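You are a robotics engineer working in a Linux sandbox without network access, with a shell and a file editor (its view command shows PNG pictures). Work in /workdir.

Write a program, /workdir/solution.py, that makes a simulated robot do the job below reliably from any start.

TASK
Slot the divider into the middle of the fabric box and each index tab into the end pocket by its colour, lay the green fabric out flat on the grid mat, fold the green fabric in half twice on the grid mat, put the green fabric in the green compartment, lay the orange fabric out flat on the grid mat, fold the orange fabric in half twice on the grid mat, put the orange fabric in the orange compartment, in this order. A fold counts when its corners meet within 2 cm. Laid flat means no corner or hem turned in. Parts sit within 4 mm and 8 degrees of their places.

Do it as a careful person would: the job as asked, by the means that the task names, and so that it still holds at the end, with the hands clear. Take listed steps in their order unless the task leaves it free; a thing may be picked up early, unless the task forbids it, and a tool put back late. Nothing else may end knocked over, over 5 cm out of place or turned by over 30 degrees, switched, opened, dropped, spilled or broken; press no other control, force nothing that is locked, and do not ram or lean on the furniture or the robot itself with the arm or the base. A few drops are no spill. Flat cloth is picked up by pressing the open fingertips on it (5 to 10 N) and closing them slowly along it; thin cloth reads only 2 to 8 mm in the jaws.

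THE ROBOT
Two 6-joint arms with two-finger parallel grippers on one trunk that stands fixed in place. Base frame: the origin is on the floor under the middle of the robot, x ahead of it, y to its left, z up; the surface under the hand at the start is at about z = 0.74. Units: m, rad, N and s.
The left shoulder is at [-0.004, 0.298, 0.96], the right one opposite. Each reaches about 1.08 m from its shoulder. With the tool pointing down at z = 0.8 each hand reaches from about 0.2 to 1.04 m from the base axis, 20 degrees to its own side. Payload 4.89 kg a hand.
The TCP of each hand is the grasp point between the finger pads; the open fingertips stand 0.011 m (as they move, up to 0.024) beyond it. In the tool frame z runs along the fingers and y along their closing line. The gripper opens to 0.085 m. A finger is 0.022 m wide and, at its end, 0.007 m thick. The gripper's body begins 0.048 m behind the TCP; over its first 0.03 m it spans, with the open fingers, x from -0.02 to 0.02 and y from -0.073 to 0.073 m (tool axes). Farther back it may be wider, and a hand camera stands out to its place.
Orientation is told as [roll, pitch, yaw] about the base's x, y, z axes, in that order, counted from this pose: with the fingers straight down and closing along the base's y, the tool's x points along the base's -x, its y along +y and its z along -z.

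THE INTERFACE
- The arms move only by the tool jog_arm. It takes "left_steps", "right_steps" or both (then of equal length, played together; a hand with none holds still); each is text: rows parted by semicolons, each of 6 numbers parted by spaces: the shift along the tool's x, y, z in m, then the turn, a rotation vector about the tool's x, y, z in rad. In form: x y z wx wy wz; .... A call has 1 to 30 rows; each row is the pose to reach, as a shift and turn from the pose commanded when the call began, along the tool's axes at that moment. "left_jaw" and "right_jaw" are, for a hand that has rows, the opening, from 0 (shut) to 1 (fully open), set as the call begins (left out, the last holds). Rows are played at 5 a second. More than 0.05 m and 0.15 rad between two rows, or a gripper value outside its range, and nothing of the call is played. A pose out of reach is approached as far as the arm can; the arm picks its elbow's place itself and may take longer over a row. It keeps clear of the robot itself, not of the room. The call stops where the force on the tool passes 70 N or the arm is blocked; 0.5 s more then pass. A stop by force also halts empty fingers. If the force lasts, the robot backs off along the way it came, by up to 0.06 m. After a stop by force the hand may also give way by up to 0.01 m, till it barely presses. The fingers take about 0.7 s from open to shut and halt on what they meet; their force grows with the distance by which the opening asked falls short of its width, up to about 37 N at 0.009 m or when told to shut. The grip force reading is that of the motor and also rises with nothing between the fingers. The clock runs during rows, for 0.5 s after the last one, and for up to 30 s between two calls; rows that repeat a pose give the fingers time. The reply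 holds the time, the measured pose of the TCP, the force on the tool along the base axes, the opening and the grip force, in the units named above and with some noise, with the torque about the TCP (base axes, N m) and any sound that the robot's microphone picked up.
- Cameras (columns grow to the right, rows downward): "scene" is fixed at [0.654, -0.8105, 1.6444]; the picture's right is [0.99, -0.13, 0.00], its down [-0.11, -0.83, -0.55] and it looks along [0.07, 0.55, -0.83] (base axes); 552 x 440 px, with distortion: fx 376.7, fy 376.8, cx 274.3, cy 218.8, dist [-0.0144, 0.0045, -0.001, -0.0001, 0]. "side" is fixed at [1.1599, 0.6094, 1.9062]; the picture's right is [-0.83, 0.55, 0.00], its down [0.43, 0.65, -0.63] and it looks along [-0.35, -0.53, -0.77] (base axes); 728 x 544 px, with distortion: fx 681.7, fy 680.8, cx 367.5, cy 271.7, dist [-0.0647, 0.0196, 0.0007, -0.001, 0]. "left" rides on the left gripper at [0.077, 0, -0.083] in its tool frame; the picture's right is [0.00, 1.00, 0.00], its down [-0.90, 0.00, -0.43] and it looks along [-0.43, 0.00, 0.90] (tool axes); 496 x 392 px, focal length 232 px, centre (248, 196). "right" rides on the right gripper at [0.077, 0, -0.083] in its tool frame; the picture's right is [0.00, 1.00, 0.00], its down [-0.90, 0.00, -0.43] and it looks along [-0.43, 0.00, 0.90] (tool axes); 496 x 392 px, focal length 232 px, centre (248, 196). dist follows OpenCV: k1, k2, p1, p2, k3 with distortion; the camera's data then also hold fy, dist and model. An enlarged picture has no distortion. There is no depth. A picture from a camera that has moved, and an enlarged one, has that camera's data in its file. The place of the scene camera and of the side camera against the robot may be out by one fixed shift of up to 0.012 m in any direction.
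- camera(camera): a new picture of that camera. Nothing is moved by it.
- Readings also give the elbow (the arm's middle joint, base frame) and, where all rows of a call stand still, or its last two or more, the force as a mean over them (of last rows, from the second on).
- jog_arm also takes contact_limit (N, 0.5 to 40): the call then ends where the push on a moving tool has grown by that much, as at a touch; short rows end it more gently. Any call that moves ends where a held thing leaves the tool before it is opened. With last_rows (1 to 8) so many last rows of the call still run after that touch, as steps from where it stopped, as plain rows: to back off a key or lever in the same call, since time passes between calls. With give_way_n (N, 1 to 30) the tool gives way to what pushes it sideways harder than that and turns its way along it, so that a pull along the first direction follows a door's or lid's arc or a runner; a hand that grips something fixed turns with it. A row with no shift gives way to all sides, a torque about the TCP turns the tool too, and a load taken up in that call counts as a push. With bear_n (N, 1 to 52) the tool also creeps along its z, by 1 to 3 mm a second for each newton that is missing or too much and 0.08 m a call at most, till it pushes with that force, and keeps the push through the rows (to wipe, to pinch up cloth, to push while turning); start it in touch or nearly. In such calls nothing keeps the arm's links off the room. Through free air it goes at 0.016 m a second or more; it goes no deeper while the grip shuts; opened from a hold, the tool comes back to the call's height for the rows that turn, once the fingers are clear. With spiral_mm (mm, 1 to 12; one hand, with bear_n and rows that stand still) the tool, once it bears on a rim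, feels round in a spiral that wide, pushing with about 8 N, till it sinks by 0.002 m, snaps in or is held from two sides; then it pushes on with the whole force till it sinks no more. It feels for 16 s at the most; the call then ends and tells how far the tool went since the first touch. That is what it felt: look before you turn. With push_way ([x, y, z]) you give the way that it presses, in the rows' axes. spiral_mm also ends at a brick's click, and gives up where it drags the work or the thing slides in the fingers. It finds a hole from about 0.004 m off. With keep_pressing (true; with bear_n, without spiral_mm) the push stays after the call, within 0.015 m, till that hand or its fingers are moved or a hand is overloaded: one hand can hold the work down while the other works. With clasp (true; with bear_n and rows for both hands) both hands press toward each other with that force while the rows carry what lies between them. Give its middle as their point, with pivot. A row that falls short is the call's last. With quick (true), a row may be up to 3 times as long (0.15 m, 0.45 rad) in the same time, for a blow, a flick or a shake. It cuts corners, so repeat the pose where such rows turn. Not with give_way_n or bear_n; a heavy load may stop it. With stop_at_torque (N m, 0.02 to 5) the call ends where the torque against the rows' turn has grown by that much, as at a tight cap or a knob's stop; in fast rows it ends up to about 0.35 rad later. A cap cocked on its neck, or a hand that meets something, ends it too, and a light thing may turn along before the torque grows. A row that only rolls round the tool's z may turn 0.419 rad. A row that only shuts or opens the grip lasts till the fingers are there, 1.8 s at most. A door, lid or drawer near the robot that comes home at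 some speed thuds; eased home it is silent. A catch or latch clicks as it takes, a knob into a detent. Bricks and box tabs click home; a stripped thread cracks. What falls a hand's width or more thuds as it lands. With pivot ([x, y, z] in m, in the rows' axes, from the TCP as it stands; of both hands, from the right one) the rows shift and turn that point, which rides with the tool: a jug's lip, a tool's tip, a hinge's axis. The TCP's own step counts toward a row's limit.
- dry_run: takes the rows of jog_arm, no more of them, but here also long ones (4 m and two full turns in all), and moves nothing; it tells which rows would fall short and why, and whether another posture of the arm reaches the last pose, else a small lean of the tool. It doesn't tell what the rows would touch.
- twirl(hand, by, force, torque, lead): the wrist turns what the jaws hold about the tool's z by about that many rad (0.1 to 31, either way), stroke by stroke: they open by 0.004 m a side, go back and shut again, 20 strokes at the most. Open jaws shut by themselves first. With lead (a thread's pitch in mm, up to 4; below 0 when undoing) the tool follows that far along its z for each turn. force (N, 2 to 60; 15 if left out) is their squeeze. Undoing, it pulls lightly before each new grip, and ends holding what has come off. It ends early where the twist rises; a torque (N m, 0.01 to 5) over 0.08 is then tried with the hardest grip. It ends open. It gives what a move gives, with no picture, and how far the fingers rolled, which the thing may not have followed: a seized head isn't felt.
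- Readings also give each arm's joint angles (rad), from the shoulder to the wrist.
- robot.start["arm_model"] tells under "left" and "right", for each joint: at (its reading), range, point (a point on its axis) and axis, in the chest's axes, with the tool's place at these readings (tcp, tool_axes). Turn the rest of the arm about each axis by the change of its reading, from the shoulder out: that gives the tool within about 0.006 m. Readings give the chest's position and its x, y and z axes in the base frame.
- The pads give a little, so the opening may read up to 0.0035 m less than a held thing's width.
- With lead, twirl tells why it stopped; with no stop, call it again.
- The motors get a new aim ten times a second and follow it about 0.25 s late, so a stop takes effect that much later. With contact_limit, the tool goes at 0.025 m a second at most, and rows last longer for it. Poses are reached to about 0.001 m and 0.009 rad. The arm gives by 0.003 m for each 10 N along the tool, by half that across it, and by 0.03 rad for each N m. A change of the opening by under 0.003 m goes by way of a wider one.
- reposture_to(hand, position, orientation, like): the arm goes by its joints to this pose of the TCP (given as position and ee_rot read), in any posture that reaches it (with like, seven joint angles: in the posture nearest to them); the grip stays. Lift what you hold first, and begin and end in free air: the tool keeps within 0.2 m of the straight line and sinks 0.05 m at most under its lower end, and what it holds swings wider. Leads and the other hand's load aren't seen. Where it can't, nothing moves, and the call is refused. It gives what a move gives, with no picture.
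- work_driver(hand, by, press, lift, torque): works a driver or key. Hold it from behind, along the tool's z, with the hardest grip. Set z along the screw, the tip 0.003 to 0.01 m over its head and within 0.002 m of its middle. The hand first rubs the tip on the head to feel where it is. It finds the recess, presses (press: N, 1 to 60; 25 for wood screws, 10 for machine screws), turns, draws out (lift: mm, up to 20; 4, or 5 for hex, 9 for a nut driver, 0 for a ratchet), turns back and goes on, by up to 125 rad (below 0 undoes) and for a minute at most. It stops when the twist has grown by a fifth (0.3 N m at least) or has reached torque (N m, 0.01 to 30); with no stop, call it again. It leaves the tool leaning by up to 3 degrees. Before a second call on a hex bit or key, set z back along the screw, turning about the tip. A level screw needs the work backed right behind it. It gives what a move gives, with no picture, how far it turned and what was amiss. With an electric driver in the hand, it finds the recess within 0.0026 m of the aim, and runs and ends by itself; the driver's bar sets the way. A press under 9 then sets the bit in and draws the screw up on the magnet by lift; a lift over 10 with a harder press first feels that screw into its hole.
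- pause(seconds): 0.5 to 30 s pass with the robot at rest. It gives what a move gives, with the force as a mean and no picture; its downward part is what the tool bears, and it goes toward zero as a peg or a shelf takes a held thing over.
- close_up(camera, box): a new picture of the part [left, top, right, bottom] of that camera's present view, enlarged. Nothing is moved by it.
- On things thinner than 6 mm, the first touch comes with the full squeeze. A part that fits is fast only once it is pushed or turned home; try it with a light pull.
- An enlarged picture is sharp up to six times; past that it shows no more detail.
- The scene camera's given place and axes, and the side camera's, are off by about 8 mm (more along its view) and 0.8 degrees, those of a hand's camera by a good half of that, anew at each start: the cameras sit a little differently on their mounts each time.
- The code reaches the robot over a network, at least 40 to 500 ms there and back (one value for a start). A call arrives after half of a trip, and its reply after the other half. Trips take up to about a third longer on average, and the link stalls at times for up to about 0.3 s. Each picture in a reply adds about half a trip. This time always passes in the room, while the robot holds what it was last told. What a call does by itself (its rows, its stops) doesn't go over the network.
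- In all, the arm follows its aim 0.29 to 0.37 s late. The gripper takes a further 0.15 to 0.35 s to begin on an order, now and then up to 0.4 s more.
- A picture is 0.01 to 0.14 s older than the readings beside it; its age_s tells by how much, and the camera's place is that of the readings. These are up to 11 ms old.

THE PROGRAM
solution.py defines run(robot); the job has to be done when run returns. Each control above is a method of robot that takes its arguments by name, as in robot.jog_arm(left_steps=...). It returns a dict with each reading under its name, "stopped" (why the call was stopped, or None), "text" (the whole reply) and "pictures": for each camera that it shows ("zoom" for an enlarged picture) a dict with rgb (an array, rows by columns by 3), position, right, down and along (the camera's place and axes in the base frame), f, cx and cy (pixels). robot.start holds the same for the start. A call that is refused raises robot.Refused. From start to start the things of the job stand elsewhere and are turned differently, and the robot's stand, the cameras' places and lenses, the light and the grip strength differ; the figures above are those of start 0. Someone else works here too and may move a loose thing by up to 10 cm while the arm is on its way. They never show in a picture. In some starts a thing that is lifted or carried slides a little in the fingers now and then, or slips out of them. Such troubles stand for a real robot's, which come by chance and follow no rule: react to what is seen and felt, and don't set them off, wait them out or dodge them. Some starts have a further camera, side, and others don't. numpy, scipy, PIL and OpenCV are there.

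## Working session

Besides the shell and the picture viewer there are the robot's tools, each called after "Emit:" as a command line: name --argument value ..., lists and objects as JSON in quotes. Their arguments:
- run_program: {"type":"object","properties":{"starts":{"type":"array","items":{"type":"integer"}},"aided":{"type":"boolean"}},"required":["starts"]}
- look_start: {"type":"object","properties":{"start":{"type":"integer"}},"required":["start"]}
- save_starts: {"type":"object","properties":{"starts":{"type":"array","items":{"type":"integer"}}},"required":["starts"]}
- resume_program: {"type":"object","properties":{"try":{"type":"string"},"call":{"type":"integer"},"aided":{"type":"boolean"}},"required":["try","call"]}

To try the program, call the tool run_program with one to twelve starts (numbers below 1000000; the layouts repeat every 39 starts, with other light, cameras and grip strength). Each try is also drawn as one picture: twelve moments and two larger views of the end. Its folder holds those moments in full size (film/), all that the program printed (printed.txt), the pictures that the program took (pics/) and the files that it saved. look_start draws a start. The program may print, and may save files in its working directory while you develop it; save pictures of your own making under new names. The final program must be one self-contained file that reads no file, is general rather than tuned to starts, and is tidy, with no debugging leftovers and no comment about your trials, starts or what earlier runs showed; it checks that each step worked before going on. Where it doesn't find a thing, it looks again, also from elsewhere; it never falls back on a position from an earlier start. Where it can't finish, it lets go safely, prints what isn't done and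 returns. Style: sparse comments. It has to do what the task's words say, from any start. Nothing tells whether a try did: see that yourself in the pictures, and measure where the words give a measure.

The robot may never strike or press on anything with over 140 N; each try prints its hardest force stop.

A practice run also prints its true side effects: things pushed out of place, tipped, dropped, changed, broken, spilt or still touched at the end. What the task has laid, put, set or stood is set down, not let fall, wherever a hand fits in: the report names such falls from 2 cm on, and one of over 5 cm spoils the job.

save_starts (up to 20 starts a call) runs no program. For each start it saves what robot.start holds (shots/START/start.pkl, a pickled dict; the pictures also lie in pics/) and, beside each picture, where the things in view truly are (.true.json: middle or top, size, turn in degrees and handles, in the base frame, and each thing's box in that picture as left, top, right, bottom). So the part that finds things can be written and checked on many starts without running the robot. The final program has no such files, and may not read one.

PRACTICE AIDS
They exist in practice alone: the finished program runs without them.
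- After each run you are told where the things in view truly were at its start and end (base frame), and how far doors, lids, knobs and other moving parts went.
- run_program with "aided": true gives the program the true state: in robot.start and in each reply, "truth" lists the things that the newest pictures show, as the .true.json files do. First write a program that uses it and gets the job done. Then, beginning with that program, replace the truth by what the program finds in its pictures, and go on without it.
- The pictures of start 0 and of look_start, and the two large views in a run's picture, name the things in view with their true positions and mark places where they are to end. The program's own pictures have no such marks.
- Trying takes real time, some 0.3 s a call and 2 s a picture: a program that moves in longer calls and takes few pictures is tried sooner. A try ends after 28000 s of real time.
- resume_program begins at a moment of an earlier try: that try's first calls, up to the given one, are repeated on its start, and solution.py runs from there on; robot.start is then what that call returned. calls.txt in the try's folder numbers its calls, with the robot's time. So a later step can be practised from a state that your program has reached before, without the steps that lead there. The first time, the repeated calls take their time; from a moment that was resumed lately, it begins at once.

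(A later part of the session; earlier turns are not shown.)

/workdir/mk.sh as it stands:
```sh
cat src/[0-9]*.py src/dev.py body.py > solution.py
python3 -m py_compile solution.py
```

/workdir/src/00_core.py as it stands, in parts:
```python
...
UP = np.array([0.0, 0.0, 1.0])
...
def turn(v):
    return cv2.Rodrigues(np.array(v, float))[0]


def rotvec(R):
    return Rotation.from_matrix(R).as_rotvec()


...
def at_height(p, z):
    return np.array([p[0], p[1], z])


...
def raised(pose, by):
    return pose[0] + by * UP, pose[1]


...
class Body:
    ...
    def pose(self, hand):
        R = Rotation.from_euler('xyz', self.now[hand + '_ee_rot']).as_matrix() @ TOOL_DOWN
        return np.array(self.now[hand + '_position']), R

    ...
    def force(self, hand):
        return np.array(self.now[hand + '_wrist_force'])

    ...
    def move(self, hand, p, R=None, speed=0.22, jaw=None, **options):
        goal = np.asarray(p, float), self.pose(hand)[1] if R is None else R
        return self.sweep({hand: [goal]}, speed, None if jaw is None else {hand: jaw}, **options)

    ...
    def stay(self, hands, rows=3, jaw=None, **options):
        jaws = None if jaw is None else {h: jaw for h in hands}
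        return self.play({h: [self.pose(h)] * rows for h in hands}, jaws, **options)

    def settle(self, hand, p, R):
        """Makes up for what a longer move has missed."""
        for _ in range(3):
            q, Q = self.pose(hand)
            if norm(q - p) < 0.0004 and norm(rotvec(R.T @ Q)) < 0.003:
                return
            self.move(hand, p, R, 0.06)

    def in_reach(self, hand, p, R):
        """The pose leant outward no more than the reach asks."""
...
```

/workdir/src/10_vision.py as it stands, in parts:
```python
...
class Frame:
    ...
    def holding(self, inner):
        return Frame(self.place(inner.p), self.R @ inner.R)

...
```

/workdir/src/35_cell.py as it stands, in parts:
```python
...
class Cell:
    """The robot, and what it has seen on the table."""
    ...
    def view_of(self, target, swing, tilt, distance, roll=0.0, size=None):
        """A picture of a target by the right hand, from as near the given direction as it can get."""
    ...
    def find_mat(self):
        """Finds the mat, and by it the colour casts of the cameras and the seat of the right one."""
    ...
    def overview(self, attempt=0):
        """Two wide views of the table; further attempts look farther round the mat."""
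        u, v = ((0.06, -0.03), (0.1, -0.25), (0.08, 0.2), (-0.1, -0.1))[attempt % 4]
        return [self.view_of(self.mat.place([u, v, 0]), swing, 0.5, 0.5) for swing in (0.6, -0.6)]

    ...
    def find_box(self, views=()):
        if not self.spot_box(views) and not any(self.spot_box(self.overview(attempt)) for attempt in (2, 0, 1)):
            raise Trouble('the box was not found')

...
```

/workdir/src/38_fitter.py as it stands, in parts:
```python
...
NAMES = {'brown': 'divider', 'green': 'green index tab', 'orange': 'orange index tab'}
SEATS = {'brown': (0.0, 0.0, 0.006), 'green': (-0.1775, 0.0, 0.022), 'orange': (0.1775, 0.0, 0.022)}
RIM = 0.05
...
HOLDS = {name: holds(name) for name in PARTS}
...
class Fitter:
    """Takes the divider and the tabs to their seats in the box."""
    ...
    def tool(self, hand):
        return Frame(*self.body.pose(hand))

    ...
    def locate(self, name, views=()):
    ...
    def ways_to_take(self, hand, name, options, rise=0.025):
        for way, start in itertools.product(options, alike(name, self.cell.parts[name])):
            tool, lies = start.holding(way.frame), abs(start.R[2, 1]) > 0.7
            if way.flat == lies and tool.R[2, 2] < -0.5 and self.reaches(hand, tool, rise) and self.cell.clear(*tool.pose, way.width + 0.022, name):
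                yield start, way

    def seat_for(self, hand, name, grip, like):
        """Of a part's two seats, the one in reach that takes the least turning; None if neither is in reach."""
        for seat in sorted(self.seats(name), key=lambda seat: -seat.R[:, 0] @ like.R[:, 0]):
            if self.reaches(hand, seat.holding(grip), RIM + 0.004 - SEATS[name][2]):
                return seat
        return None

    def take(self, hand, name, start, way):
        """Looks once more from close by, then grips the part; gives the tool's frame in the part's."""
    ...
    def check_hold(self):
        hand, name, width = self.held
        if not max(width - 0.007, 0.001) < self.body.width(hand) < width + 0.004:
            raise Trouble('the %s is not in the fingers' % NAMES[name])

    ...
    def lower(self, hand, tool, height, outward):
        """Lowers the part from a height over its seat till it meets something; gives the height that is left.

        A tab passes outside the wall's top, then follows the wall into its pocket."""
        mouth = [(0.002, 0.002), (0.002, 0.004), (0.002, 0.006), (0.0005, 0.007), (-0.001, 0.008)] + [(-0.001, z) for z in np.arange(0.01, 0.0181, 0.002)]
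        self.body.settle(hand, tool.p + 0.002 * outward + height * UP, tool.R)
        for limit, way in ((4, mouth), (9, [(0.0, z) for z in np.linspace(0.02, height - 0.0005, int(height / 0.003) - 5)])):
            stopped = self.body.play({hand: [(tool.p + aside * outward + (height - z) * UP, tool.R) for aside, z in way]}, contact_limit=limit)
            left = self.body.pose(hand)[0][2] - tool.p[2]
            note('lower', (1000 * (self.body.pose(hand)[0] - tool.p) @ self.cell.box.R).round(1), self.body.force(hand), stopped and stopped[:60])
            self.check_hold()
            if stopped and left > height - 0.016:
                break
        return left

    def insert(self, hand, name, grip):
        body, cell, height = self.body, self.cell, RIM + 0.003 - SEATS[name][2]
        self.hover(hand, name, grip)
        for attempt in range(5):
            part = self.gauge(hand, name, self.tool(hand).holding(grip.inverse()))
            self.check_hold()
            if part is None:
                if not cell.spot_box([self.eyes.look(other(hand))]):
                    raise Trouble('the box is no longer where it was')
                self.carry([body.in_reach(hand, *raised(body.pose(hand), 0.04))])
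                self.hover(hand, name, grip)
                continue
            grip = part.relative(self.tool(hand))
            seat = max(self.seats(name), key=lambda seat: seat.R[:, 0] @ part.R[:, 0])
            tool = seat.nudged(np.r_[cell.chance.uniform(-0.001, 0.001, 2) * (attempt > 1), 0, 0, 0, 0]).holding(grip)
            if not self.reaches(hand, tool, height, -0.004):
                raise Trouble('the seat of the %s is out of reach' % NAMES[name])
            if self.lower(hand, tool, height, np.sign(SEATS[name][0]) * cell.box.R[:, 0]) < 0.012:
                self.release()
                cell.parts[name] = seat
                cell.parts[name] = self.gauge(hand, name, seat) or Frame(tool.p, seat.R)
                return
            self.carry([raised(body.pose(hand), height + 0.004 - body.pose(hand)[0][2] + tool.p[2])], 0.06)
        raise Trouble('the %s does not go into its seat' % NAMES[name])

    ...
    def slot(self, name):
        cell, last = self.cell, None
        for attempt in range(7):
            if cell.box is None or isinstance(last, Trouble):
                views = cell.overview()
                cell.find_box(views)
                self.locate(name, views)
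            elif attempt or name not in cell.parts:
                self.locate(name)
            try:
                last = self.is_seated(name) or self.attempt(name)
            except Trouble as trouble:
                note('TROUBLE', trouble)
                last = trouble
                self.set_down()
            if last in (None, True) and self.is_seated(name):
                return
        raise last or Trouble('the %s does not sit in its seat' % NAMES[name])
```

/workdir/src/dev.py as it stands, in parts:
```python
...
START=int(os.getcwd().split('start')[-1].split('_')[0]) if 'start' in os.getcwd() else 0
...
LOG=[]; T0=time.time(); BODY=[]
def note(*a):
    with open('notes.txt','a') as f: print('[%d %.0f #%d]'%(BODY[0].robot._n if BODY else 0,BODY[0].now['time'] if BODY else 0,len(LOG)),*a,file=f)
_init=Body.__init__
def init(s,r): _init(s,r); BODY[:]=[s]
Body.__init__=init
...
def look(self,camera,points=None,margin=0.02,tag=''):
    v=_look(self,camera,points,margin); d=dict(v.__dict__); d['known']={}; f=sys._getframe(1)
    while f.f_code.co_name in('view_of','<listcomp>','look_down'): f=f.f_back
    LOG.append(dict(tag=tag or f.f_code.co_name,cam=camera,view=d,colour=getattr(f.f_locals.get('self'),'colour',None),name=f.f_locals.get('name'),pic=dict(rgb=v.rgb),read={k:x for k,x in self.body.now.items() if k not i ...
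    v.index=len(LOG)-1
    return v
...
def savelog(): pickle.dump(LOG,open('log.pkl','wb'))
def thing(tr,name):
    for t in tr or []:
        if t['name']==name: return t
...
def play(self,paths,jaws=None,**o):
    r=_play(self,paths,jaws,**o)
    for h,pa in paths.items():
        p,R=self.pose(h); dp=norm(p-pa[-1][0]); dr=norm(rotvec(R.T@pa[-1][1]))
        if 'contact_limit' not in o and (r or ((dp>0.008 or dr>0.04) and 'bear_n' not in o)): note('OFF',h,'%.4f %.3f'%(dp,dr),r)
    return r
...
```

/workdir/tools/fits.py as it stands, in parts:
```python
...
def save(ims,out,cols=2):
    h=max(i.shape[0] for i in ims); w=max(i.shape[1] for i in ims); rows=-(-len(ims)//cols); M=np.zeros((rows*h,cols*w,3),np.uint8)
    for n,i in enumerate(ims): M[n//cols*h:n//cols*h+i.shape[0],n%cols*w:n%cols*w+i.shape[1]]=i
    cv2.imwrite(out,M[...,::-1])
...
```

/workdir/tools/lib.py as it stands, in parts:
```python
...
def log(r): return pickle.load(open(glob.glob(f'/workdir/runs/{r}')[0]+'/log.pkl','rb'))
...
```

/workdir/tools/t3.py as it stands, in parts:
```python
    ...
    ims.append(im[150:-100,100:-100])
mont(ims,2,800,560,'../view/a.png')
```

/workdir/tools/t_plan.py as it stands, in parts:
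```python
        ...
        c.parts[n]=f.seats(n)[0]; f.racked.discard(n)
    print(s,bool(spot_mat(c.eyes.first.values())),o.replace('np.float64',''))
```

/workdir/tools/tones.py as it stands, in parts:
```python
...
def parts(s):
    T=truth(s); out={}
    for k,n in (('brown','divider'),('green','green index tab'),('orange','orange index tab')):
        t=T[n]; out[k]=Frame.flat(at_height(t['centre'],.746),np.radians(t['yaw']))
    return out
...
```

View /workdir/view/a.png

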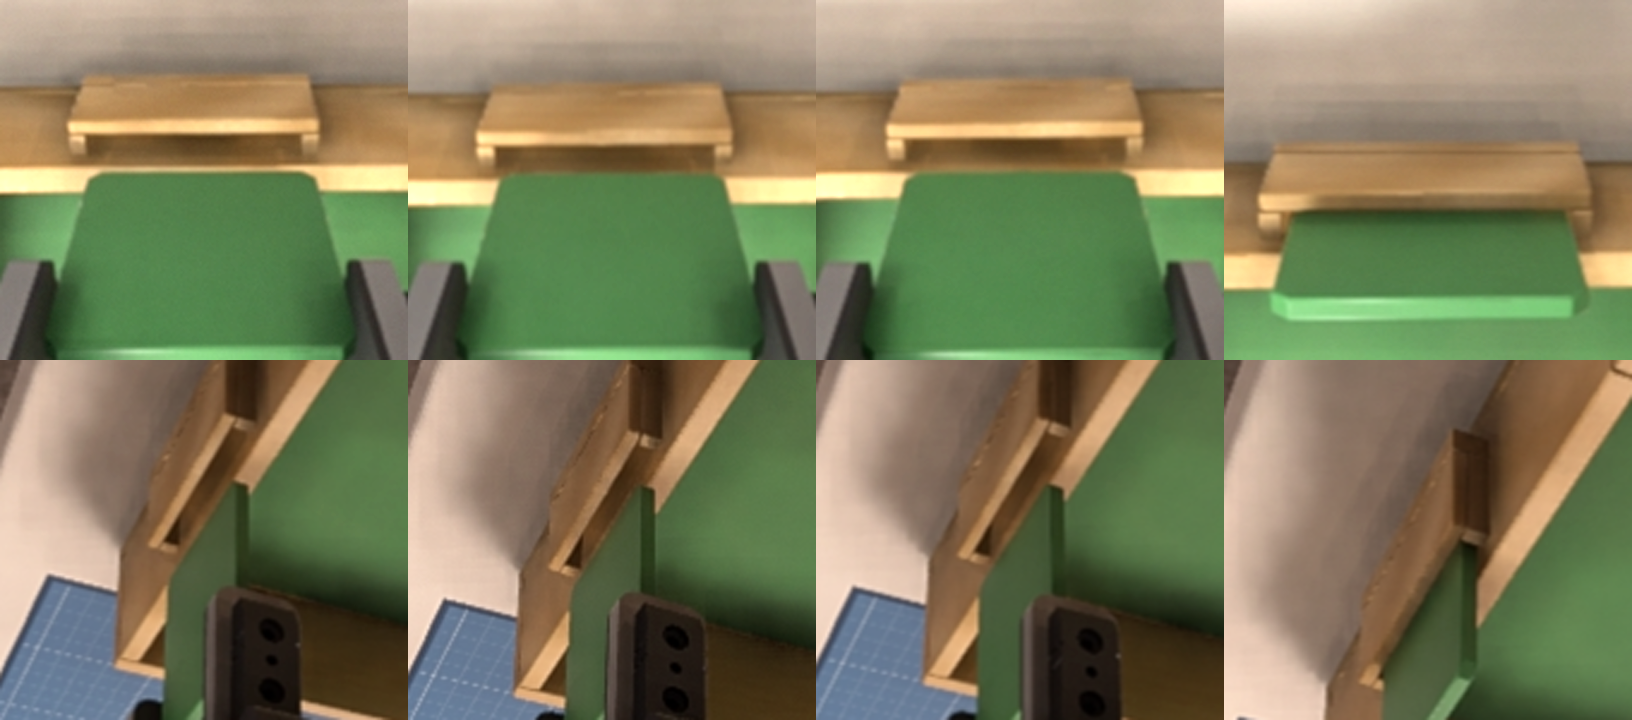

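```bash
cd /workdir && python3 - <<'EOF'
def sub(p,a,b):
    s=open(p).read(); assert s.count(a)==1,(p,a,s.count(a)); open(p,'w').write(s.replace(a,b))
F='src/38_fitter.py'
s=open(F).read(); i=s.index("        mouth = [(0.002"); j=s.index("    def insert(")
s=s[:i]+'''        way = [(np.interp(z, [0.006, 0.008, 0.018, 0.022], [0.002, -0.0008, -0.0008, 0.0]), height - z)
               for z in np.r_[0.002, 0.004, 0.006, 0.007, np.arange(0.008, 0.0161, 0.002), np.linspace(0.019, height - 0.0005, int(height / 0.003) - 5)]]
        self.body.settle(hand, tool.p + 0.002 * outward + height * UP, tool.R)
        left = height
        for limit in (5, 9):
            stopped = self.body.play({hand: [(tool.p + aside * outward + z * UP, tool.R) for aside, z in way if z < left]}, contact_limit=limit)
            left = self.body.pose(hand)[0][2] - tool.p[2]
            note('lower', (1000 * (self.body.pose(hand)[0] - tool.p) @ self.cell.box.R).round(1), self.body.force(hand), stopped and stopped[:160])
            self.check_hold()
            if left < 0.005:
                break
        return left

'''+s[j:]
open(F,'w').write(s)
sub(F,"for attempt in range(5):\n            part = self.gauge","for attempt in range(7):\n            part = self.gauge")
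D='src/dev.py'
sub(D,"def init(s,r): _init(s,r); BODY[:]=[s]","""TRUTH=[None]
class Spy:
    def __init__(s,r): s.r=r
    def __getattr__(s,k):
        f=getattr(s.r,k)
        if k not in('camera','close_up'): return f
        def g(**a):
            x=f(**a); TRUTH[0]=x.get('truth'); return x
        return g
def init(s,r): _init(s,Spy(r)); BODY[:]=[s]""")
sub(D,"LOG.append(dict(tag=","LOG.append(dict(truth=TRUTH[0],tag=")
EOF
cat > body.py <<'EOF'

RNG=np.random.default_rng(START)
def drop(f,name):
    b=f.body; f.locate(name)
    start,way=next((s,w) for s,w in f.ways_to_take('right',name,HOLDS[name]) if f.seat_for('right',name,w.frame,s))
    grip=f.take('right',name,start,way); f.racked.discard(name); p,R=b.pose('right'); s=RNG.uniform()
    b.move('right',p+0.022*UP,R,0.06)
    if s<0.35: b.move('right',*b.in_reach('right',p+RNG.uniform(0.03,0.08)*UP,R))
    else:
        b.move('right',*b.in_reach('right',p+0.08*UP,R)); p,R=b.pose('right')
        seat=f.seat_for('right',name,grip,start); q,Q=raised(seat.holding(grip).pose,RIM-SEATS[name][2]+0.045)
        t=min(RNG.uniform(0.7,1.15),1); b.move('right',*b.in_reach('right',p+t*(q-p),R@turn(t*rotvec(R.T@Q))))
        if t==1: b.move('right',*b.in_reach('right',q-0.027*UP,Q))
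    b.stay(['right'],5,way.width+0.006); f.held=None
    p,R=b.pose('right'); b.move('right',*b.in_reach('right',p+0.05*UP,R))
    f.cell.overview(); t=thing(TRUTH[0],NAMES[name]); note('DROPPED',name,s,t)
    near=at_height(t['middle'] if t and 'middle' in t else t['centre'] if t else p,0.765)+RNG.normal(0,0.01,3)*[1,1,0]
    for swing,tilt in ((0.6,0.75),(-0.6,0.75),(0.0,0.3)):
        f.cell.view_of(near,swing,tilt,0.3,size=0.13); LOG[-1].update(tag='dropped',name=name,near=near,box=f.cell.box.pose,parts={k:v.pose for k,v in f.cell.parts.items() if k!=name},racks={k:v.pose for k,v in f.cell.racks.items()})
    f.cell.parts.pop(name)

def run(robot):
    try:
        cell = Cell(robot)
        cell.find_mat()
        f = Fitter(cell)
        cell.find_box()
        for name in ('brown', 'green', 'orange'):
            note('=== slot', name)
            try:
                if name=='brown' and START%3==0: f.slot(name)
                else: drop(f,name)
            except Exception: note(traceback.format_exc())
        note('DONE')
    except Exception:
        note(traceback.format_exc())
    savelog()
EOF
sh mk.sh
```

```text
(no output)
```

Emit:
run_program --starts '[0,1,2,3,4,5,6,7,9,10,11,14]' --aided true

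```text
start 0: the program ran to its end; ended at 204 s after 101 calls; force stops 0; side effects: none; picture: runs/023_start0/film.png
truly, at the start (base frame, m): divider middle [0.939, -0.334, 0.779], turned -118.0 degrees; green index tab middle [0.877, -0.357, 0.774], turned -118.0 degrees; orange index tab middle [0.924, -0.269, 0.774], turned -118.0 degrees; green fabric middle [0.62, -0.487, 0.755]; grid mat top [0.725, -0.226, 0.74], turned -99.0 degrees; green compartment top [0.719, 0.069, 0.746], turned -99.0 degrees; orange fabric middle [0.807, -0.548, 0.756]; orange compartment top [0.891, 0.042, 0.746], turned -99.0 degrees; fabric box middle [0.805, 0.055, 0.765], turned -99.0 degrees
truly, at the end (base frame, m): divider middle [0.804, 0.056, 0.779], turned -99.0 degrees; green index tab middle [0.675, 0.027, 0.774], turned -100.0 degrees; orange index tab middle [0.979, 0.027, 0.797], turned -99.0 degrees; green fabric middle [0.62, -0.487, 0.755]; grid mat top [0.725, -0.226, 0.74], turned -99.0 degrees; green compartment top [0.718, 0.069, 0.746], turned -99.0 degrees; orange fabric middle [0.807, -0.548, 0.756]; orange compartment top [0.89, 0.042, 0.746], turned -99.0 degrees; fabric box middle [0.804, 0.055, 0.765], turned -99.0 degrees; hat bobble middle [0.576, 0.332, 0.749], turned -99.0 degrees; divider block middle [0.922, -0.324, 0.75], turned -119.0 degrees; doll bodice middle [0.655, 0.319, 0.758], turned -119.0 degrees; doll hat middle [0.743, 0.3, 0.748], turned -99.0 degrees; doll shoe middle [0.596, 0.419, 0.747], turned -129.0 degrees; striped doll stocking middle [0.677, 0.397, 0.758], turned -99.0 degrees

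start 1: the program ran to its end; ended at 166 s after 104 calls; force stops 0; side effects: none; picture: runs/023_start1/film.png
truly, at the start (base frame, m): divider middle [0.97, -0.267, 0.779], turned -123.0 degrees; green index tab middle [0.906, -0.285, 0.774], turned -123.0 degrees; orange index tab middle [0.96, -0.201, 0.774], turned -123.0 degrees; green fabric middle [0.62, -0.487, 0.755]; grid mat top [0.725, -0.226, 0.74], turned -99.0 degrees; green compartment top [0.719, 0.069, 0.746], turned -99.0 degrees; orange fabric middle [0.807, -0.548, 0.756]; orange compartment top [0.891, 0.042, 0.746], turned -99.0 degrees; fabric box middle [0.805, 0.055, 0.765], turned -99.0 degrees; doll bodice middle [0.655, 0.319, 0.758], turned -119.0 degrees; hat bobble middle [0.576, 0.332, 0.749], turned -99.0 degrees; doll hat middle [0.743, 0.3, 0.748], turned -99.0 degrees
truly, at the end (base frame, m): divider middle [0.806, 0.062, 0.801], turned -99.0 degrees; green index tab middle [0.686, 0.076, 0.748], turned -96.0 degrees; orange index tab middle [0.929, 0.089, 0.748], turned 167.0 degrees; green fabric middle [0.62, -0.487, 0.755]; grid mat top [0.725, -0.226, 0.74], turned -99.0 degrees; green compartment top [0.719, 0.069, 0.746], turned -99.0 degrees; orange fabric middle [0.807, -0.548, 0.756]; orange compartment top [0.891, 0.042, 0.746], turned -99.0 degrees; fabric box middle [0.805, 0.055, 0.765], turned -99.0 degrees; doll hat middle [0.743, 0.3, 0.748], turned -99.0 degrees; hat bobble middle [0.576, 0.332, 0.749], turned -99.0 degrees; doll bodice middle [0.655, 0.319, 0.758], turned -119.0 degrees; divider block middle [0.951, -0.255, 0.75], turned -123.0 degrees; doll flounce middle [0.761, 0.383, 0.747], turned -99.0 degrees;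 doll arm middle [0.858, 0.45, 0.78], turned -99.0 degrees; doll shoe middle [0.596, 0.419, 0.747], turned -129.0 degrees

start 2: the program ran to its end; ended at 165 s after 101 calls; force stops 0; side effects: none; picture: runs/023_start2/film.png
truly, at the start (base frame, m): divider middle [1.008, -0.23, 0.779], turned -125.0 degrees; green index tab middle [0.943, -0.245, 0.774], turned -125.0 degrees; orange index tab middle [1.001, -0.164, 0.774], turned -125.0 degrees; green fabric middle [0.621, -0.487, 0.755]; grid mat top [0.725, -0.226, 0.74], turned -99.0 degrees; green compartment top [0.719, 0.069, 0.746], turned -99.0 degrees; orange fabric middle [0.807, -0.548, 0.756]; orange compartment top [0.891, 0.042, 0.746], turned -99.0 degrees; fabric box middle [0.805, 0.055, 0.765], turned -99.0 degrees; yellow doll t-shirt middle [0.694, -0.855, 0.761]; doll bodice middle [0.655, 0.319, 0.758], turned -119.0 degrees
truly, at the end (base frame, m): divider middle [1.035, -0.248, 0.755], turned -125.0 degrees; green index tab middle [0.678, 0.053, 0.748], turned -131.0 degrees; orange index tab middle [0.982, -0.018, 0.768], turned -106.0 degrees; green fabric middle [0.621, -0.487, 0.755]; grid mat top [0.725, -0.226, 0.74], turned -99.0 degrees; green compartment top [0.719, 0.069, 0.746], turned -99.0 degrees; orange fabric middle [0.807, -0.548, 0.756]; orange compartment top [0.891, 0.042, 0.746], turned -99.0 degrees; fabric box middle [0.805, 0.055, 0.765], turned -99.0 degrees; divider block middle [0.99, -0.217, 0.75], turned -125.0 degrees; hat bobble middle [0.576, 0.332, 0.749], turned -99.0 degrees; doll bodice middle [0.655, 0.319, 0.758], turned -119.0 degrees; doll hat middle [0.743, 0.3, 0.748], turned -99.0 degrees; doll shoe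 middle [0.596, 0.419, 0.747], turned -129.0 degrees; striped doll stocking middle [0.677, 0.397, 0.758], turned -99.0 degrees

start 3: the program ran to its end; ended at 159 s after 99 calls; force stops 0; side effects: none; picture: runs/023_start3/film.png
truly, at the start (base frame, m): divider middle [1.013, -0.217, 0.779], turned -123.0 degrees; green index tab middle [0.949, -0.235, 0.774], turned -123.0 degrees; orange index tab middle [1.003, -0.151, 0.774], turned -123.0 degrees; green fabric middle [0.621, -0.487, 0.755]; grid mat top [0.725, -0.226, 0.74], turned -99.0 degrees; green compartment top [0.719, 0.069, 0.746], turned -99.0 degrees; orange fabric middle [0.807, -0.548, 0.756]; orange compartment top [0.891, 0.042, 0.746], turned -99.0 degrees; fabric box middle [0.805, 0.055, 0.765], turned -99.0 degrees; doll bodice middle [0.655, 0.319, 0.758], turned -119.0 degrees; doll hat middle [0.743, 0.3, 0.748], turned -99.0 degrees; hat bobble middle [0.576, 0.332, 0.749], turned -99.0 degrees; striped doll stocking middle [0.677, 0.397, 0.758], turned -99.0 degrees; doll flounce middle [0.761, 0.383, 0.747], turned -99.0 degrees; doll shoe middle [0.596, 0.419, 0.747], turned -129.0 degrees
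truly, at the end (base frame, m): divider middle [0.804, 0.056, 0.779], turned -99.0 degrees; green index tab middle [0.916, -0.196, 0.742], turned -137.0 degrees; orange index tab middle [1.029, 0.209, 0.768], turned -100.0 degrees; green fabric middle [0.621, -0.487, 0.755]; grid mat top [0.725, -0.226, 0.74], turned -99.0 degrees; green compartment top [0.718, 0.069, 0.746], turned -99.0 degrees; orange fabric middle [0.807, -0.548, 0.756]; orange compartment top [0.89, 0.042, 0.746], turned -99.0 degrees; fabric box middle [0.804, 0.056, 0.765], turned -99.0 degrees; doll hat middle [0.743, 0.3, 0.748], turned -99.0 degrees; doll flounce middle [0.761, 0.383, 0.747], turned -99.0 degrees; doll arm middle [0.858, 0.45, 0.78], turned -99.0 degrees; doll bodice middle [0.655, 0.319, 0.758], turned -119.0 degrees; bead doll leaflet middle [1.059, 0.453, 0.873], turned -99.0 degrees; striped doll stocking middle [0.677, 0.397, 0.758], turned -99.0 degrees; hat bobble middle [0.576, 0.332, 0.749], turned -99.0 degrees

start 4: the program ran to its end; ended at 215 s after 103 calls; force stops 0; side effects: green tab on the floor; picture: runs/023_start4/film.png
truly, at the start (base frame, m): divider middle [0.938, -0.302, 0.779], turned -98.0 degrees; green index tab middle [0.887, -0.345, 0.774], turned -98.0 degrees; orange index tab middle [0.901, -0.246, 0.774], turned -98.0 degrees; green fabric middle [0.621, -0.487, 0.755]; grid mat top [0.725, -0.226, 0.74], turned -99.0 degrees; green compartment top [0.719, 0.069, 0.746], turned -99.0 degrees; orange fabric middle [0.807, -0.548, 0.756]; orange compartment top [0.891, 0.042, 0.746], turned -99.0 degrees; fabric box middle [0.805, 0.055, 0.765], turned -99.0 degrees; doll bodice middle [0.655, 0.319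, 0.758], turned -119.0 degrees; hat bobble middle [0.576, 0.332, 0.749], turned -99.0 degrees; doll hat middle [0.743, 0.3, 0.748], turned -99.0 degrees
truly, at the end (base frame, m): divider middle [0.847, 0.04, 0.772], turned -96.0 degrees; green index tab middle [0.473, 0.101, 0.002], turned -99.0 degrees; orange index tab middle [0.98, 0.031, 0.797], turned -100.0 degrees; green fabric middle [0.621, -0.487, 0.755]; grid mat top [0.725, -0.226, 0.74], turned -99.0 degrees; green compartment top [0.719, 0.069, 0.746], turned -99.0 degrees; orange fabric middle [0.807, -0.548, 0.756]; orange compartment top [0.891, 0.042, 0.746], turned -99.0 degrees; fabric box middle [0.805, 0.055, 0.765], turned -99.0 degrees; divider block middle [0.915, -0.299, 0.75], turned -99.0 degrees; hat bobble middle [0.576, 0.332, 0.749], turned -99.0 degrees; doll bodice middle [0.655, 0.319, 0.758], turned -119.0 degrees; doll hat middle [0.743, 0.3, 0.748], turned -99.0 degrees; doll shoe middle [0.596, 0.419, 0.747], turned -129.0 degrees; striped doll stocking middle [0.677, 0.397, 0.758], turned -99.0 degrees

start 5: the program ran to its end; ended at 167 s after 101 calls; force stops 0; side effects: none; picture: runs/023_start5/film.png
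truly, at the start (base frame, m): divider middle [0.961, -0.268, 0.779], turned -131.0 degrees; green index tab middle [0.895, -0.277, 0.774], turned -131.0 degrees; orange index tab middle [0.961, -0.201, 0.774], turned -131.0 degrees; green fabric middle [0.621, -0.487, 0.755]; grid mat top [0.725, -0.226, 0.74], turned -99.0 degrees; green compartment top [0.719, 0.069, 0.746], turned -99.0 degrees; orange fabric middle [0.807, -0.548, 0.756]; orange compartment top [0.891, 0.042, 0.746], turned -99.0 degrees; fabric box middle [0.805, 0.055, 0.765], turned -99.0 degrees
truly, at the end (base frame, m): divider middle [0.805, 0.055, 0.779], turned -99.0 degrees; green index tab middle [0.668, 0.085, 0.771], turned 163.0 degrees; orange index tab middle [0.969, -0.056, 0.765], turned 142.0 degrees; green fabric middle [0.621, -0.487, 0.755]; grid mat top [0.725, -0.226, 0.74], turned -99.0 degrees; green compartment top [0.719, 0.069, 0.746], turned -99.0 degrees; orange fabric middle [0.807, -0.548, 0.756]; orange compartment top [0.891, 0.042, 0.746], turned -99.0 degrees; fabric box middle [0.805, 0.055, 0.765], turned -99.0 degrees; divider block middle [0.945, -0.254, 0.75], turned -131.0 degrees; hat bobble middle [0.576, 0.332, 0.749], turned -99.0 degrees; doll bodice middle [0.655, 0.319, 0.758], turned -119.0 degrees; doll hat middle [0.743, 0.3, 0.748], turned -99.0 degrees; doll shoe middle [0.596, 0.419, 0.747], turned -129.0 degrees; striped doll stocking middle [0.677, 0.397, 0.758], turned -99.0 degrees

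start 6: the program ran to its end; ended at 169 s after 100 calls; force stops 0; side effects: none; picture: runs/023_start6/film.png
truly, at the start (base frame, m): divider middle [0.964, -0.304, 0.779], turned -101.0 degrees; green index tab middle [0.912, -0.344, 0.774], turned -101.0 degrees; orange index tab middle [0.93, -0.246, 0.774], turned -101.0 degrees; green fabric middle [0.621, -0.487, 0.755]; grid mat top [0.725, -0.226, 0.74], turned -99.0 degrees; green compartment top [0.719, 0.069, 0.746], turned -99.0 degrees; orange fabric middle [0.807, -0.548, 0.756]; orange compartment top [0.891, 0.042, 0.746], turned -99.0 degrees; fabric box middle [0.805, 0.055, 0.765], turned -99.0 degrees
truly, at the end (base frame, m): divider middle [0.804, 0.055, 0.779], turned -99.0 degrees; green index tab middle [0.664, 0.054, 0.748], turned 168.0 degrees; orange index tab middle [1.0, -0.274, 0.754], turned -109.0 degrees; green fabric middle [0.621, -0.487, 0.755]; grid mat top [0.725, -0.226, 0.74], turned -99.0 degrees; green compartment top [0.719, 0.069, 0.746], turned -99.0 degrees; orange fabric middle [0.807, -0.548, 0.756]; orange compartment top [0.89, 0.042, 0.746], turned -99.0 degrees; divider block middle [0.941, -0.299, 0.75], turned -101.0 degrees; hat bobble middle [0.576, 0.332, 0.749], turned -99.0 degrees; doll bodice middle [0.655, 0.319, 0.758], turned -119.0 degrees; fabric box middle [0.804, 0.055, 0.765], turned -99.0 degrees; doll hat middle [0.743, 0.3, 0.748], turned -99.0 degrees; doll shoe middle [0.596, 0.419, 0.747], turned -129.0 degrees; striped doll stocking middle [0.677, 0.397, 0.758], turned -99.0 degrees

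start 7: the program ran to its end; ended at 174 s after 102 calls; force stops 0; side effects: none; picture: runs/023_start7/film.png
truly, at the start (base frame, m): divider middle [0.964, -0.301, 0.779], turned -93.0 degrees; green index tab middle [0.918, -0.349, 0.774], turned -93.0 degrees; orange index tab middle [0.922, -0.249, 0.774], turned -93.0 degrees; green fabric middle [0.621, -0.487, 0.755]; grid mat top [0.725, -0.226, 0.74], turned -99.0 degrees; green compartment top [0.719, 0.069, 0.746], turned -99.0 degrees; orange fabric middle [0.807, -0.548, 0.756]; orange compartment top [0.891, 0.042, 0.746], turned -99.0 degrees; fabric box middle [0.805, 0.055, 0.765], turned -99.0 degrees; doll bodice middle [0.655, 0.319, 0.758], turned -119.0 degrees; hat bobble middle [0.576, 0.332, 0.749], turned -99.0 degrees
truly, at the end (base frame, m): divider middle [0.805, 0.056, 0.8], turned -98.0 degrees; green index tab middle [0.718, -0.284, 0.742], turned -100.0 degrees; orange index tab middle [0.864, -0.281, 0.742], turned 10.0 degrees; green fabric middle [0.621, -0.487, 0.755]; grid mat top [0.725, -0.226, 0.74], turned -99.0 degrees; green compartment top [0.719, 0.069, 0.746], turned -99.0 degrees; orange fabric middle [0.807, -0.548, 0.756]; orange compartment top [0.891, 0.042, 0.746], turned -99.0 degrees; divider block middle [0.941, -0.3, 0.75], turned -93.0 degrees; hat bobble middle [0.576, 0.332, 0.749], turned -99.0 degrees; doll bodice middle [0.655, 0.319, 0.758], turned -119.0 degrees; fabric box middle [0.805, 0.055, 0.765], turned -99.0 degrees; doll hat middle [0.743, 0.3, 0.748], turned -99.0 degrees; doll shoe middle [0.596, 0.419, 0.747], turned -129.0 degrees; striped doll stocking middle [0.677, 0.397, 0.758], turned -99.0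 degrees

start 9: the program ran to its end; ended at 170 s after 102 calls; force stops 0; side effects: none; picture: runs/023_start9/film.png
truly, at the start (base frame, m): divider middle [0.961, -0.227, 0.779], turned -111.0 degrees; green index tab middle [0.902, -0.258, 0.774], turned -111.0 degrees; orange index tab middle [0.938, -0.165, 0.774], turned -111.0 degrees; green fabric middle [0.621, -0.487, 0.755]; grid mat top [0.725, -0.226, 0.74], turned -99.0 degrees; green compartment top [0.719, 0.069, 0.746], turned -99.0 degrees; orange fabric middle [0.807, -0.548, 0.756]; orange compartment top [0.891, 0.042, 0.746], turned -99.0 degrees; fabric box middle [0.805, 0.055, 0.765], turned -99.0 degrees; doll bodice middle [0.655, 0.319, 0.758], turned -119.0 degrees; doll hat middle [0.743, 0.3, 0.748], turned -99.0 degrees; hat bobble middle [0.576, 0.332, 0.749], turned -99.0 degrees; striped doll stocking middle [0.677, 0.397, 0.758], turned -99.0 degrees; doll flounce middle [0.761, 0.383, 0.747], turned -99.0 degrees; doll shoe middle [0.596, 0.419, 0.747], turned -129.0 degrees
truly, at the end (base frame, m): divider middle [0.806, 0.056, 0.779], turned -99.0 degrees; green index tab middle [0.678, 0.025, 0.774], turned -101.0 degrees; orange index tab middle [0.916, 0.042, 0.748], turned -70.0 degrees; green fabric middle [0.621, -0.487, 0.755]; grid mat top [0.725, -0.226, 0.74], turned -99.0 degrees; green compartment top [0.719, 0.069, 0.746], turned -99.0 degrees; orange fabric middle [0.807, -0.548, 0.756]; orange compartment top [0.891, 0.042, 0.746], turned -99.0 degrees; fabric box middle [0.805, 0.055, 0.765], turned -99.0 degrees; divider block middle [0.941, -0.219, 0.75], turned -111.0 degrees; hat bobble middle [0.576, 0.332, 0.749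], turned -99.0 degrees; doll bodice middle [0.655, 0.319, 0.758], turned -119.0 degrees; doll hat middle [0.743, 0.3, 0.748], turned -99.0 degrees; doll shoe middle [0.596, 0.419, 0.747], turned -129.0 degrees; striped doll stocking middle [0.677, 0.397, 0.758], turned -99.0 degrees; doll flounce middle [0.761, 0.383, 0.747], turned -99.0 degrees

start 10: the program ran to its end; ended at 154 s after 99 calls; force stops 0; side effects: none; picture: runs/023_start10/film.png
truly, at the start (base frame, m): divider middle [0.974, -0.216, 0.779], turned -102.0 degrees; green index tab middle [0.921, -0.256, 0.774], turned -102.0 degrees; orange index tab middle [0.941, -0.158, 0.774], turned -102.0 degrees; green fabric middle [0.62, -0.487, 0.755]; grid mat top [0.725, -0.226, 0.74], turned -99.0 degrees; green compartment top [0.719, 0.069, 0.746], turned -99.0 degrees; orange fabric middle [0.807, -0.548, 0.756]; orange compartment top [0.891, 0.042, 0.746], turned -99.0 degrees; doll head middle [0.611, 0.523, 0.756], turned -69.0 degrees; doll shoe middle [0.596, 0.419, 0.747], turned -129.0 degrees; hat bobble middle [0.576, 0.332, 0.749], turned -99.0 degrees; doll shoe middle [0.629, 0.628, 0.747], turned -74.0 degrees; striped doll stocking middle [0.677, 0.397, 0.758], turned -99.0 degrees; doll bodice middle [0.655, 0.319, 0.758], turned -119.0 degrees; doll plinth middle [0.735, 0.504, 0.783], turned -99.0 degrees; striped doll stocking middle [0.713, 0.624, 0.758], turned -99.0 degrees
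truly, at the end (base frame, m): divider middle [0.847, 0.03, 0.803], turned -99.0 degrees; green index tab middle [0.921, -0.256, 0.774], turned -102.0 degrees; orange index tab middle [1.066, 0.044, 0.742], turned 68.0 degrees; green fabric middle [0.62, -0.487, 0.755]; grid mat top [0.725, -0.226, 0.74], turned -99.0 degrees; green compartment top [0.719, 0.069, 0.746], turned -99.0 degrees; orange fabric middle [0.807, -0.548, 0.756]; orange compartment top [0.891, 0.042, 0.746], turned -99.0 degrees; fabric box middle [0.805, 0.055, 0.765], turned -99.0 degrees; divider block middle [0.953, -0.212, 0.75], turned -102.0 degrees; hat bobble middle [0.576, 0.332, 0.749], turned -99.0 degrees; doll hat middle [0.743, 0.3, 0.748], turned -99.0 degrees; doll bodice middle [0.655, 0.319, 0.758], turned -119.0 degrees; doll shoe middle [0.596, 0.419, 0.747], turned -129.0 degrees; doll flounce middle [0.761, 0.383, 0.747], turned -99.0 degrees; striped doll stocking middle [0.677, 0.397, 0.758], turned -99.0 degrees

start 11: the program ran to its end; ended at 162 s after 101 calls; force stops 0; side effects: none; picture: runs/023_start11/film.png
truly, at the start (base frame, m): divider middle [0.984, -0.234, 0.779], turned -124.0 degrees; green index tab middle [0.92, -0.252, 0.774], turned -124.0 degrees; orange index tab middle [0.976, -0.168, 0.774], turned -124.0 degrees; green fabric middle [0.62, -0.487, 0.755]; grid mat top [0.725, -0.226, 0.74], turned -99.0 degrees; green compartment top [0.719, 0.069, 0.746], turned -99.0 degrees; orange fabric middle [0.807, -0.548, 0.756]; orange compartment top [0.891, 0.042, 0.746], turned -99.0 degrees; fabric box middle [0.805, 0.055, 0.765], turned -99.0 degrees; doll bodice middle [0.655, 0.319, 0.758], turned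 -119.0 degrees; hat bobble middle [0.576, 0.332, 0.749], turned -99.0 degrees; doll hat middle [0.743, 0.3, 0.748], turned -99.0 degrees
truly, at the end (base frame, m): divider middle [0.983, -0.237, 0.779], turned -124.0 degrees; green index tab middle [0.711, 0.03, 0.771], turned -137.0 degrees; orange index tab middle [1.016, -0.065, 0.742], turned -2.0 degrees; green fabric middle [0.62, -0.487, 0.755]; grid mat top [0.725, -0.226, 0.74], turned -99.0 degrees; green compartment top [0.719, 0.069, 0.746], turned -99.0 degrees; orange fabric middle [0.807, -0.548, 0.756]; orange compartment top [0.891, 0.042, 0.746], turned -99.0 degrees; divider block middle [0.966, -0.223, 0.75], turned -124.0 degrees; fabric box middle [0.805, 0.055, 0.765], turned -99.0 degrees; hat bobble middle [0.576, 0.332, 0.749], turned -99.0 degrees; doll bodice middle [0.655, 0.319, 0.758], turned -119.0 degrees; doll hat middle [0.743, 0.3, 0.748], turned -99.0 degrees; doll shoe middle [0.596, 0.419, 0.747], turned -129.0 degrees; striped doll stocking middle [0.677, 0.397, 0.758], turned -99.0 degrees

start 14: the program ran to its end; ended at 167 s after 101 calls; force stops 0; side effects: none; picture: runs/023_start14/film.png
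truly, at the start (base frame, m): divider middle [0.988, -0.241, 0.779], turned -114.0 degrees; green index tab middle [0.927, -0.268, 0.774], turned -114.0 degrees; orange index tab middle [0.968, -0.177, 0.774], turned -114.0 degrees; green fabric middle [0.621, -0.487, 0.755]; grid mat top [0.725, -0.226, 0.74], turned -99.0 degrees; green compartment top [0.719, 0.069, 0.746], turned -99.0 degrees; orange fabric middle [0.807, -0.548, 0.756]; orange compartment top [0.891, 0.042, 0.746], turned -99.0 degrees; fabric box middle [0.805, 0.055, 0.765], turned -99.0 degrees; doll bodice middle [0.655, 0.319, 0.758], turned -119.0 degrees; hat bobble middle [0.576, 0.332, 0.749], turned -99.0 degrees; doll hat middle [0.743, 0.3, 0.748], turned -99.0 degrees
truly, at the end (base frame, m): divider middle [0.834, 0.046, 0.801], turned -103.0 degrees; green index tab middle [0.673, 0.108, 0.748], turned 175.0 degrees; orange index tab middle [0.966, -0.224, 0.762], turned 23.0 degrees; green fabric middle [0.621, -0.487, 0.755]; grid mat top [0.725, -0.226, 0.74], turned -99.0 degrees; green compartment top [0.719, 0.069, 0.746], turned -99.0 degrees; orange fabric middle [0.807, -0.548, 0.756]; orange compartment top [0.891, 0.042, 0.746], turned -99.0 degrees; divider block middle [0.967, -0.231, 0.75], turned -114.0 degrees; fabric box middle [0.805, 0.055, 0.765], turned -99.0 degrees; hat bobble middle [0.576, 0.332, 0.749], turned -99.0 degrees; doll bodice middle [0.655, 0.319, 0.758], turned -119.0 degrees; doll hat middle [0.743, 0.3, 0.748], turned -99.0 degrees; doll shoe middle [0.596, 0.419, 0.747], turned -129.0 degrees; striped doll stocking middle [0.677, 0.397, 0.758], turned -99.0 degrees
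```

```bash
cd /workdir/tools; grep -h DROPPED ../runs/023_start1/notes.txt | cut -c1-420; python3 - <<'EOF'
from fits import *
ims=[]
for d in sorted(glob.glob('/workdir/runs/023_start*'),key=lambda d:int(d.split('start')[-1])):
    lg=log(os.path.basename(d)); es=[e for e in lg if e['tag']=='dropped']
    for e in es[0::3]:
        im=cv2.resize(e['pic']['rgb'],(280,221),interpolation=cv2.INTER_AREA); im=np.clip(im*(200/np.percentile(im,95)),0,255).astype(np.uint8)
        cv2.putText(im,d.split('start')[-1]+e['name'],(4,16),0,0.55,(255,255,0),2); ims.append(im)
save(ims,'../view/a.png',6)
EOF
```

```text
[44 75 #14] DROPPED brown 0.5118216247002567 {'name': 'divider', 'centre': [0.806, 0.062, 0.801], 'size': [0.164, 0.006, 0.066], 'yaw': -99.0, 'tilt': 17, 'foot_top_z': [0.745, 0.857]}
[72 121 #22] DROPPED green 0.42332644897257565 {'name': 'green index tab', 'centre': [0.686, 0.076, 0.748], 'size': [0.05, 0.004, 0.056], 'yaw': -96.0, 'tilt': 90, 'foot_top_z': [0.746, 0.75]}
[99 158 #30] DROPPED orange 0.7535131086748066 {'name': 'orange index tab', 'centre': [0.929, 0.089, 0.748], 'size': [0.05, 0.004, 0.056], 'yaw': 167.0, 'tilt': 90, 'foot_top_z': [0.746, 0.75]}
```

View /workdir/view/a.png

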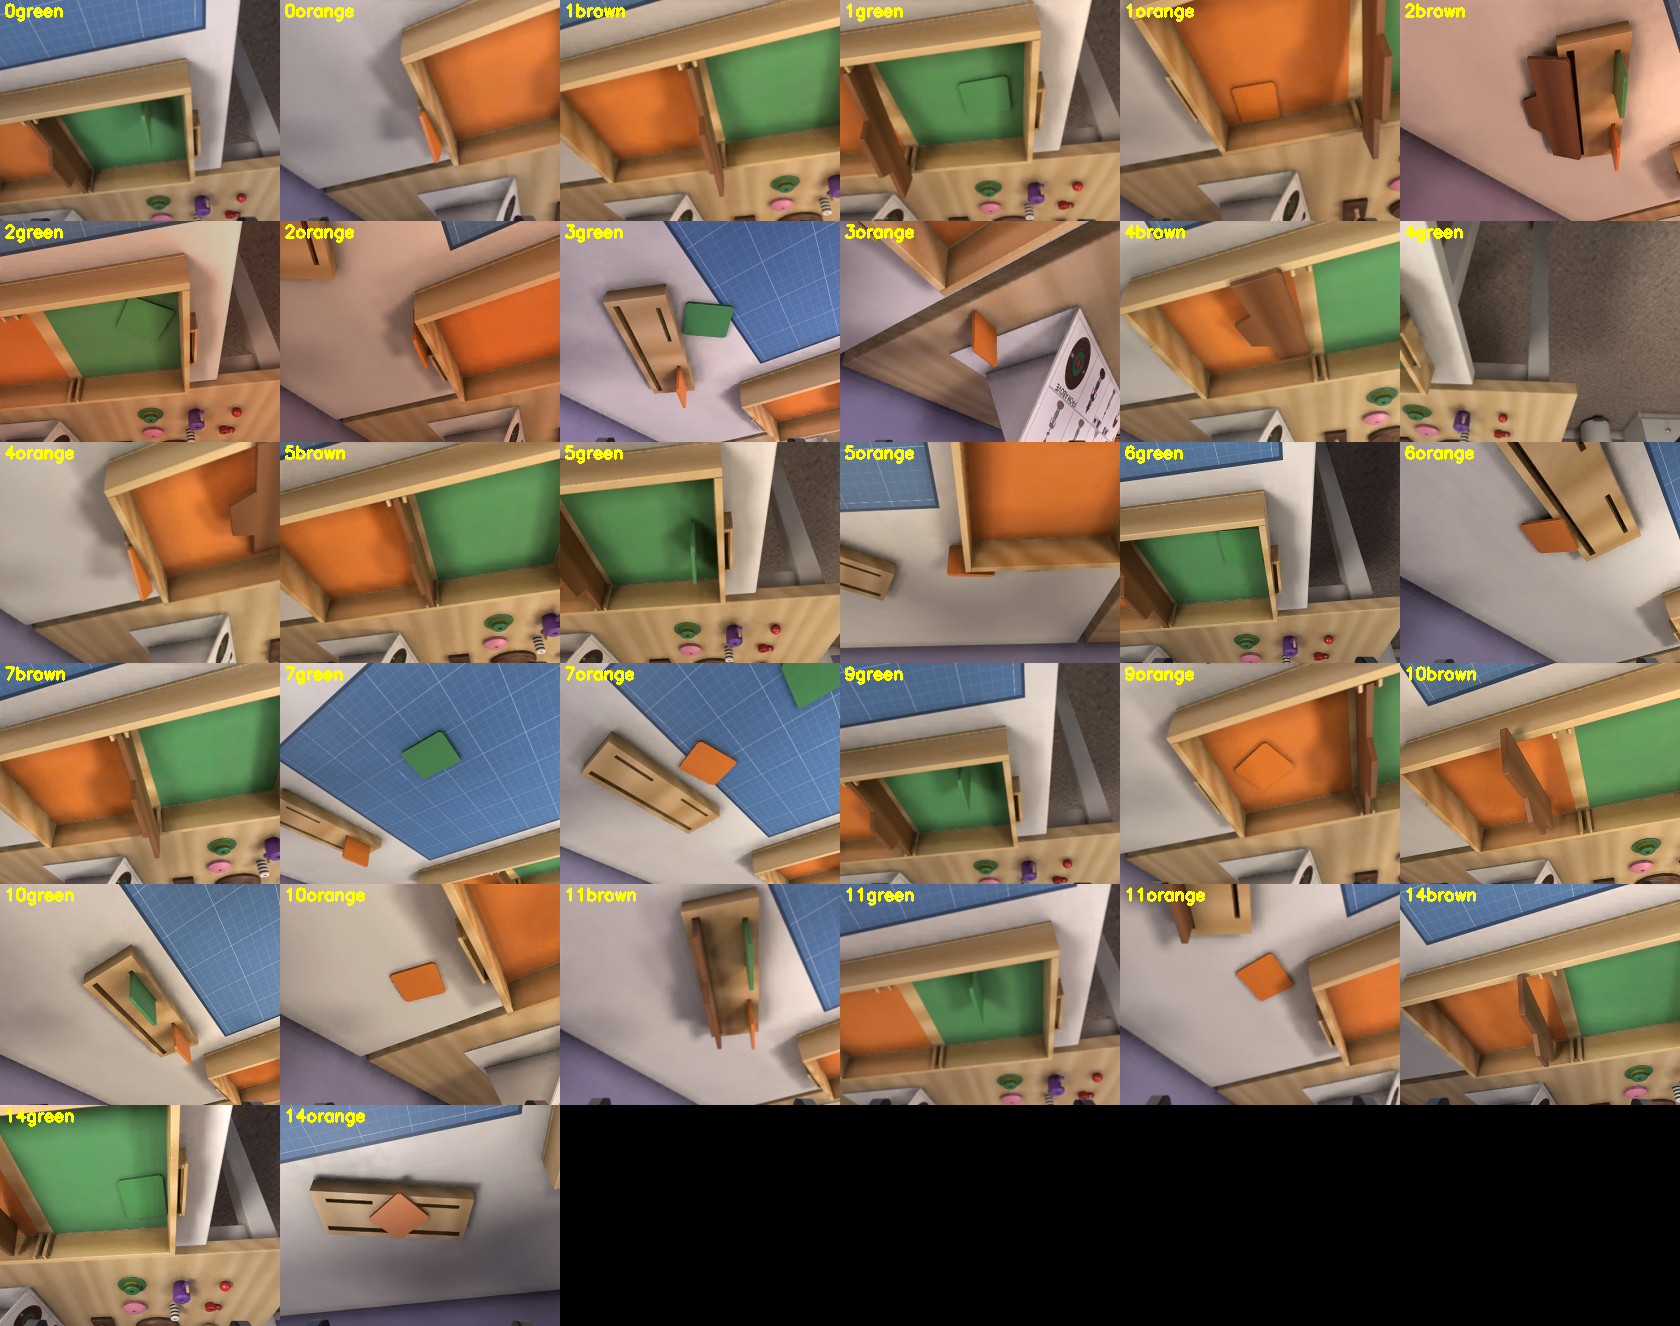

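```bash
cd /workdir; grep -v "register" runs/022_start7/notes.txt | sed 's/np.float64//g' | tail -19 | cut -c1-150 | head -12; sed -n 98,107p runs/022_start7/calls.txt | tr '\n' ';'; grep -l "left the tool" runs/01[89]*/notes.txt | wc -l;  grep -h "not in the fingers" runs/01[6789]*/notes.txt | wc -l; grep -h "pinched" runs/01[6789]*/notes.txt | wc -l
```

```text
[70 128 #20] last look orange [0.1 0.6 0.3] 0.97
[76 138 #20] gripped 0.0501 [0.3 0.7 2.9] 40.0
[81 147 #20] DROPPED orange
[82 148 #20] TROUBLE the orange index tab is not in the fingers
[88 158 #22] box [0.8049 0.0552 0.7395] -8.9 0.85
[92 165 #24] inspect orange [(0.94), (0.16), (0.47), (0.21)] (array([ 0.9476, -0.1385,  0.7668]), (85.0), array([-0., -0.,  1.]))
[94 168 #25] last look orange [ 0.3  0.5 -0.2] 0.98
[100 177 #25] gripped 0.05 [-0.4 -0.2  0.1] 40.0
[105 187 #25] TROUBLE the orange index tab is not in the fingers
[111 197 #27] box [0.8046 0.0546 0.7398] -8.9 0.82
[115 205 #29] inspect orange [0.0, (0.09), (0.36), 0.0, 0.0] (array([ 0.9461, -0.1347,  0.772 ]), (95.7), array([-0., -0.,  1.]))
[119 212 #31] inspect orange [(0.94), (0.18), (0.22), (0.47)] (array([ 0.949, -0.139,  0.767]), (84.9), array([-0., -0.,  1.]))
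98 175.0 s jog_arm;99 177.3 s jog_arm;100 178.4 s jog_arm;101 179.7 s jog_arm;102 183.2 s jog_arm;103 184.3 s jog_arm;104 186.6 s jog_arm;105 189.2 s jog_arm;106 190.8 s jog_arm;107 194.1 s jog_arm;2
2
277
```

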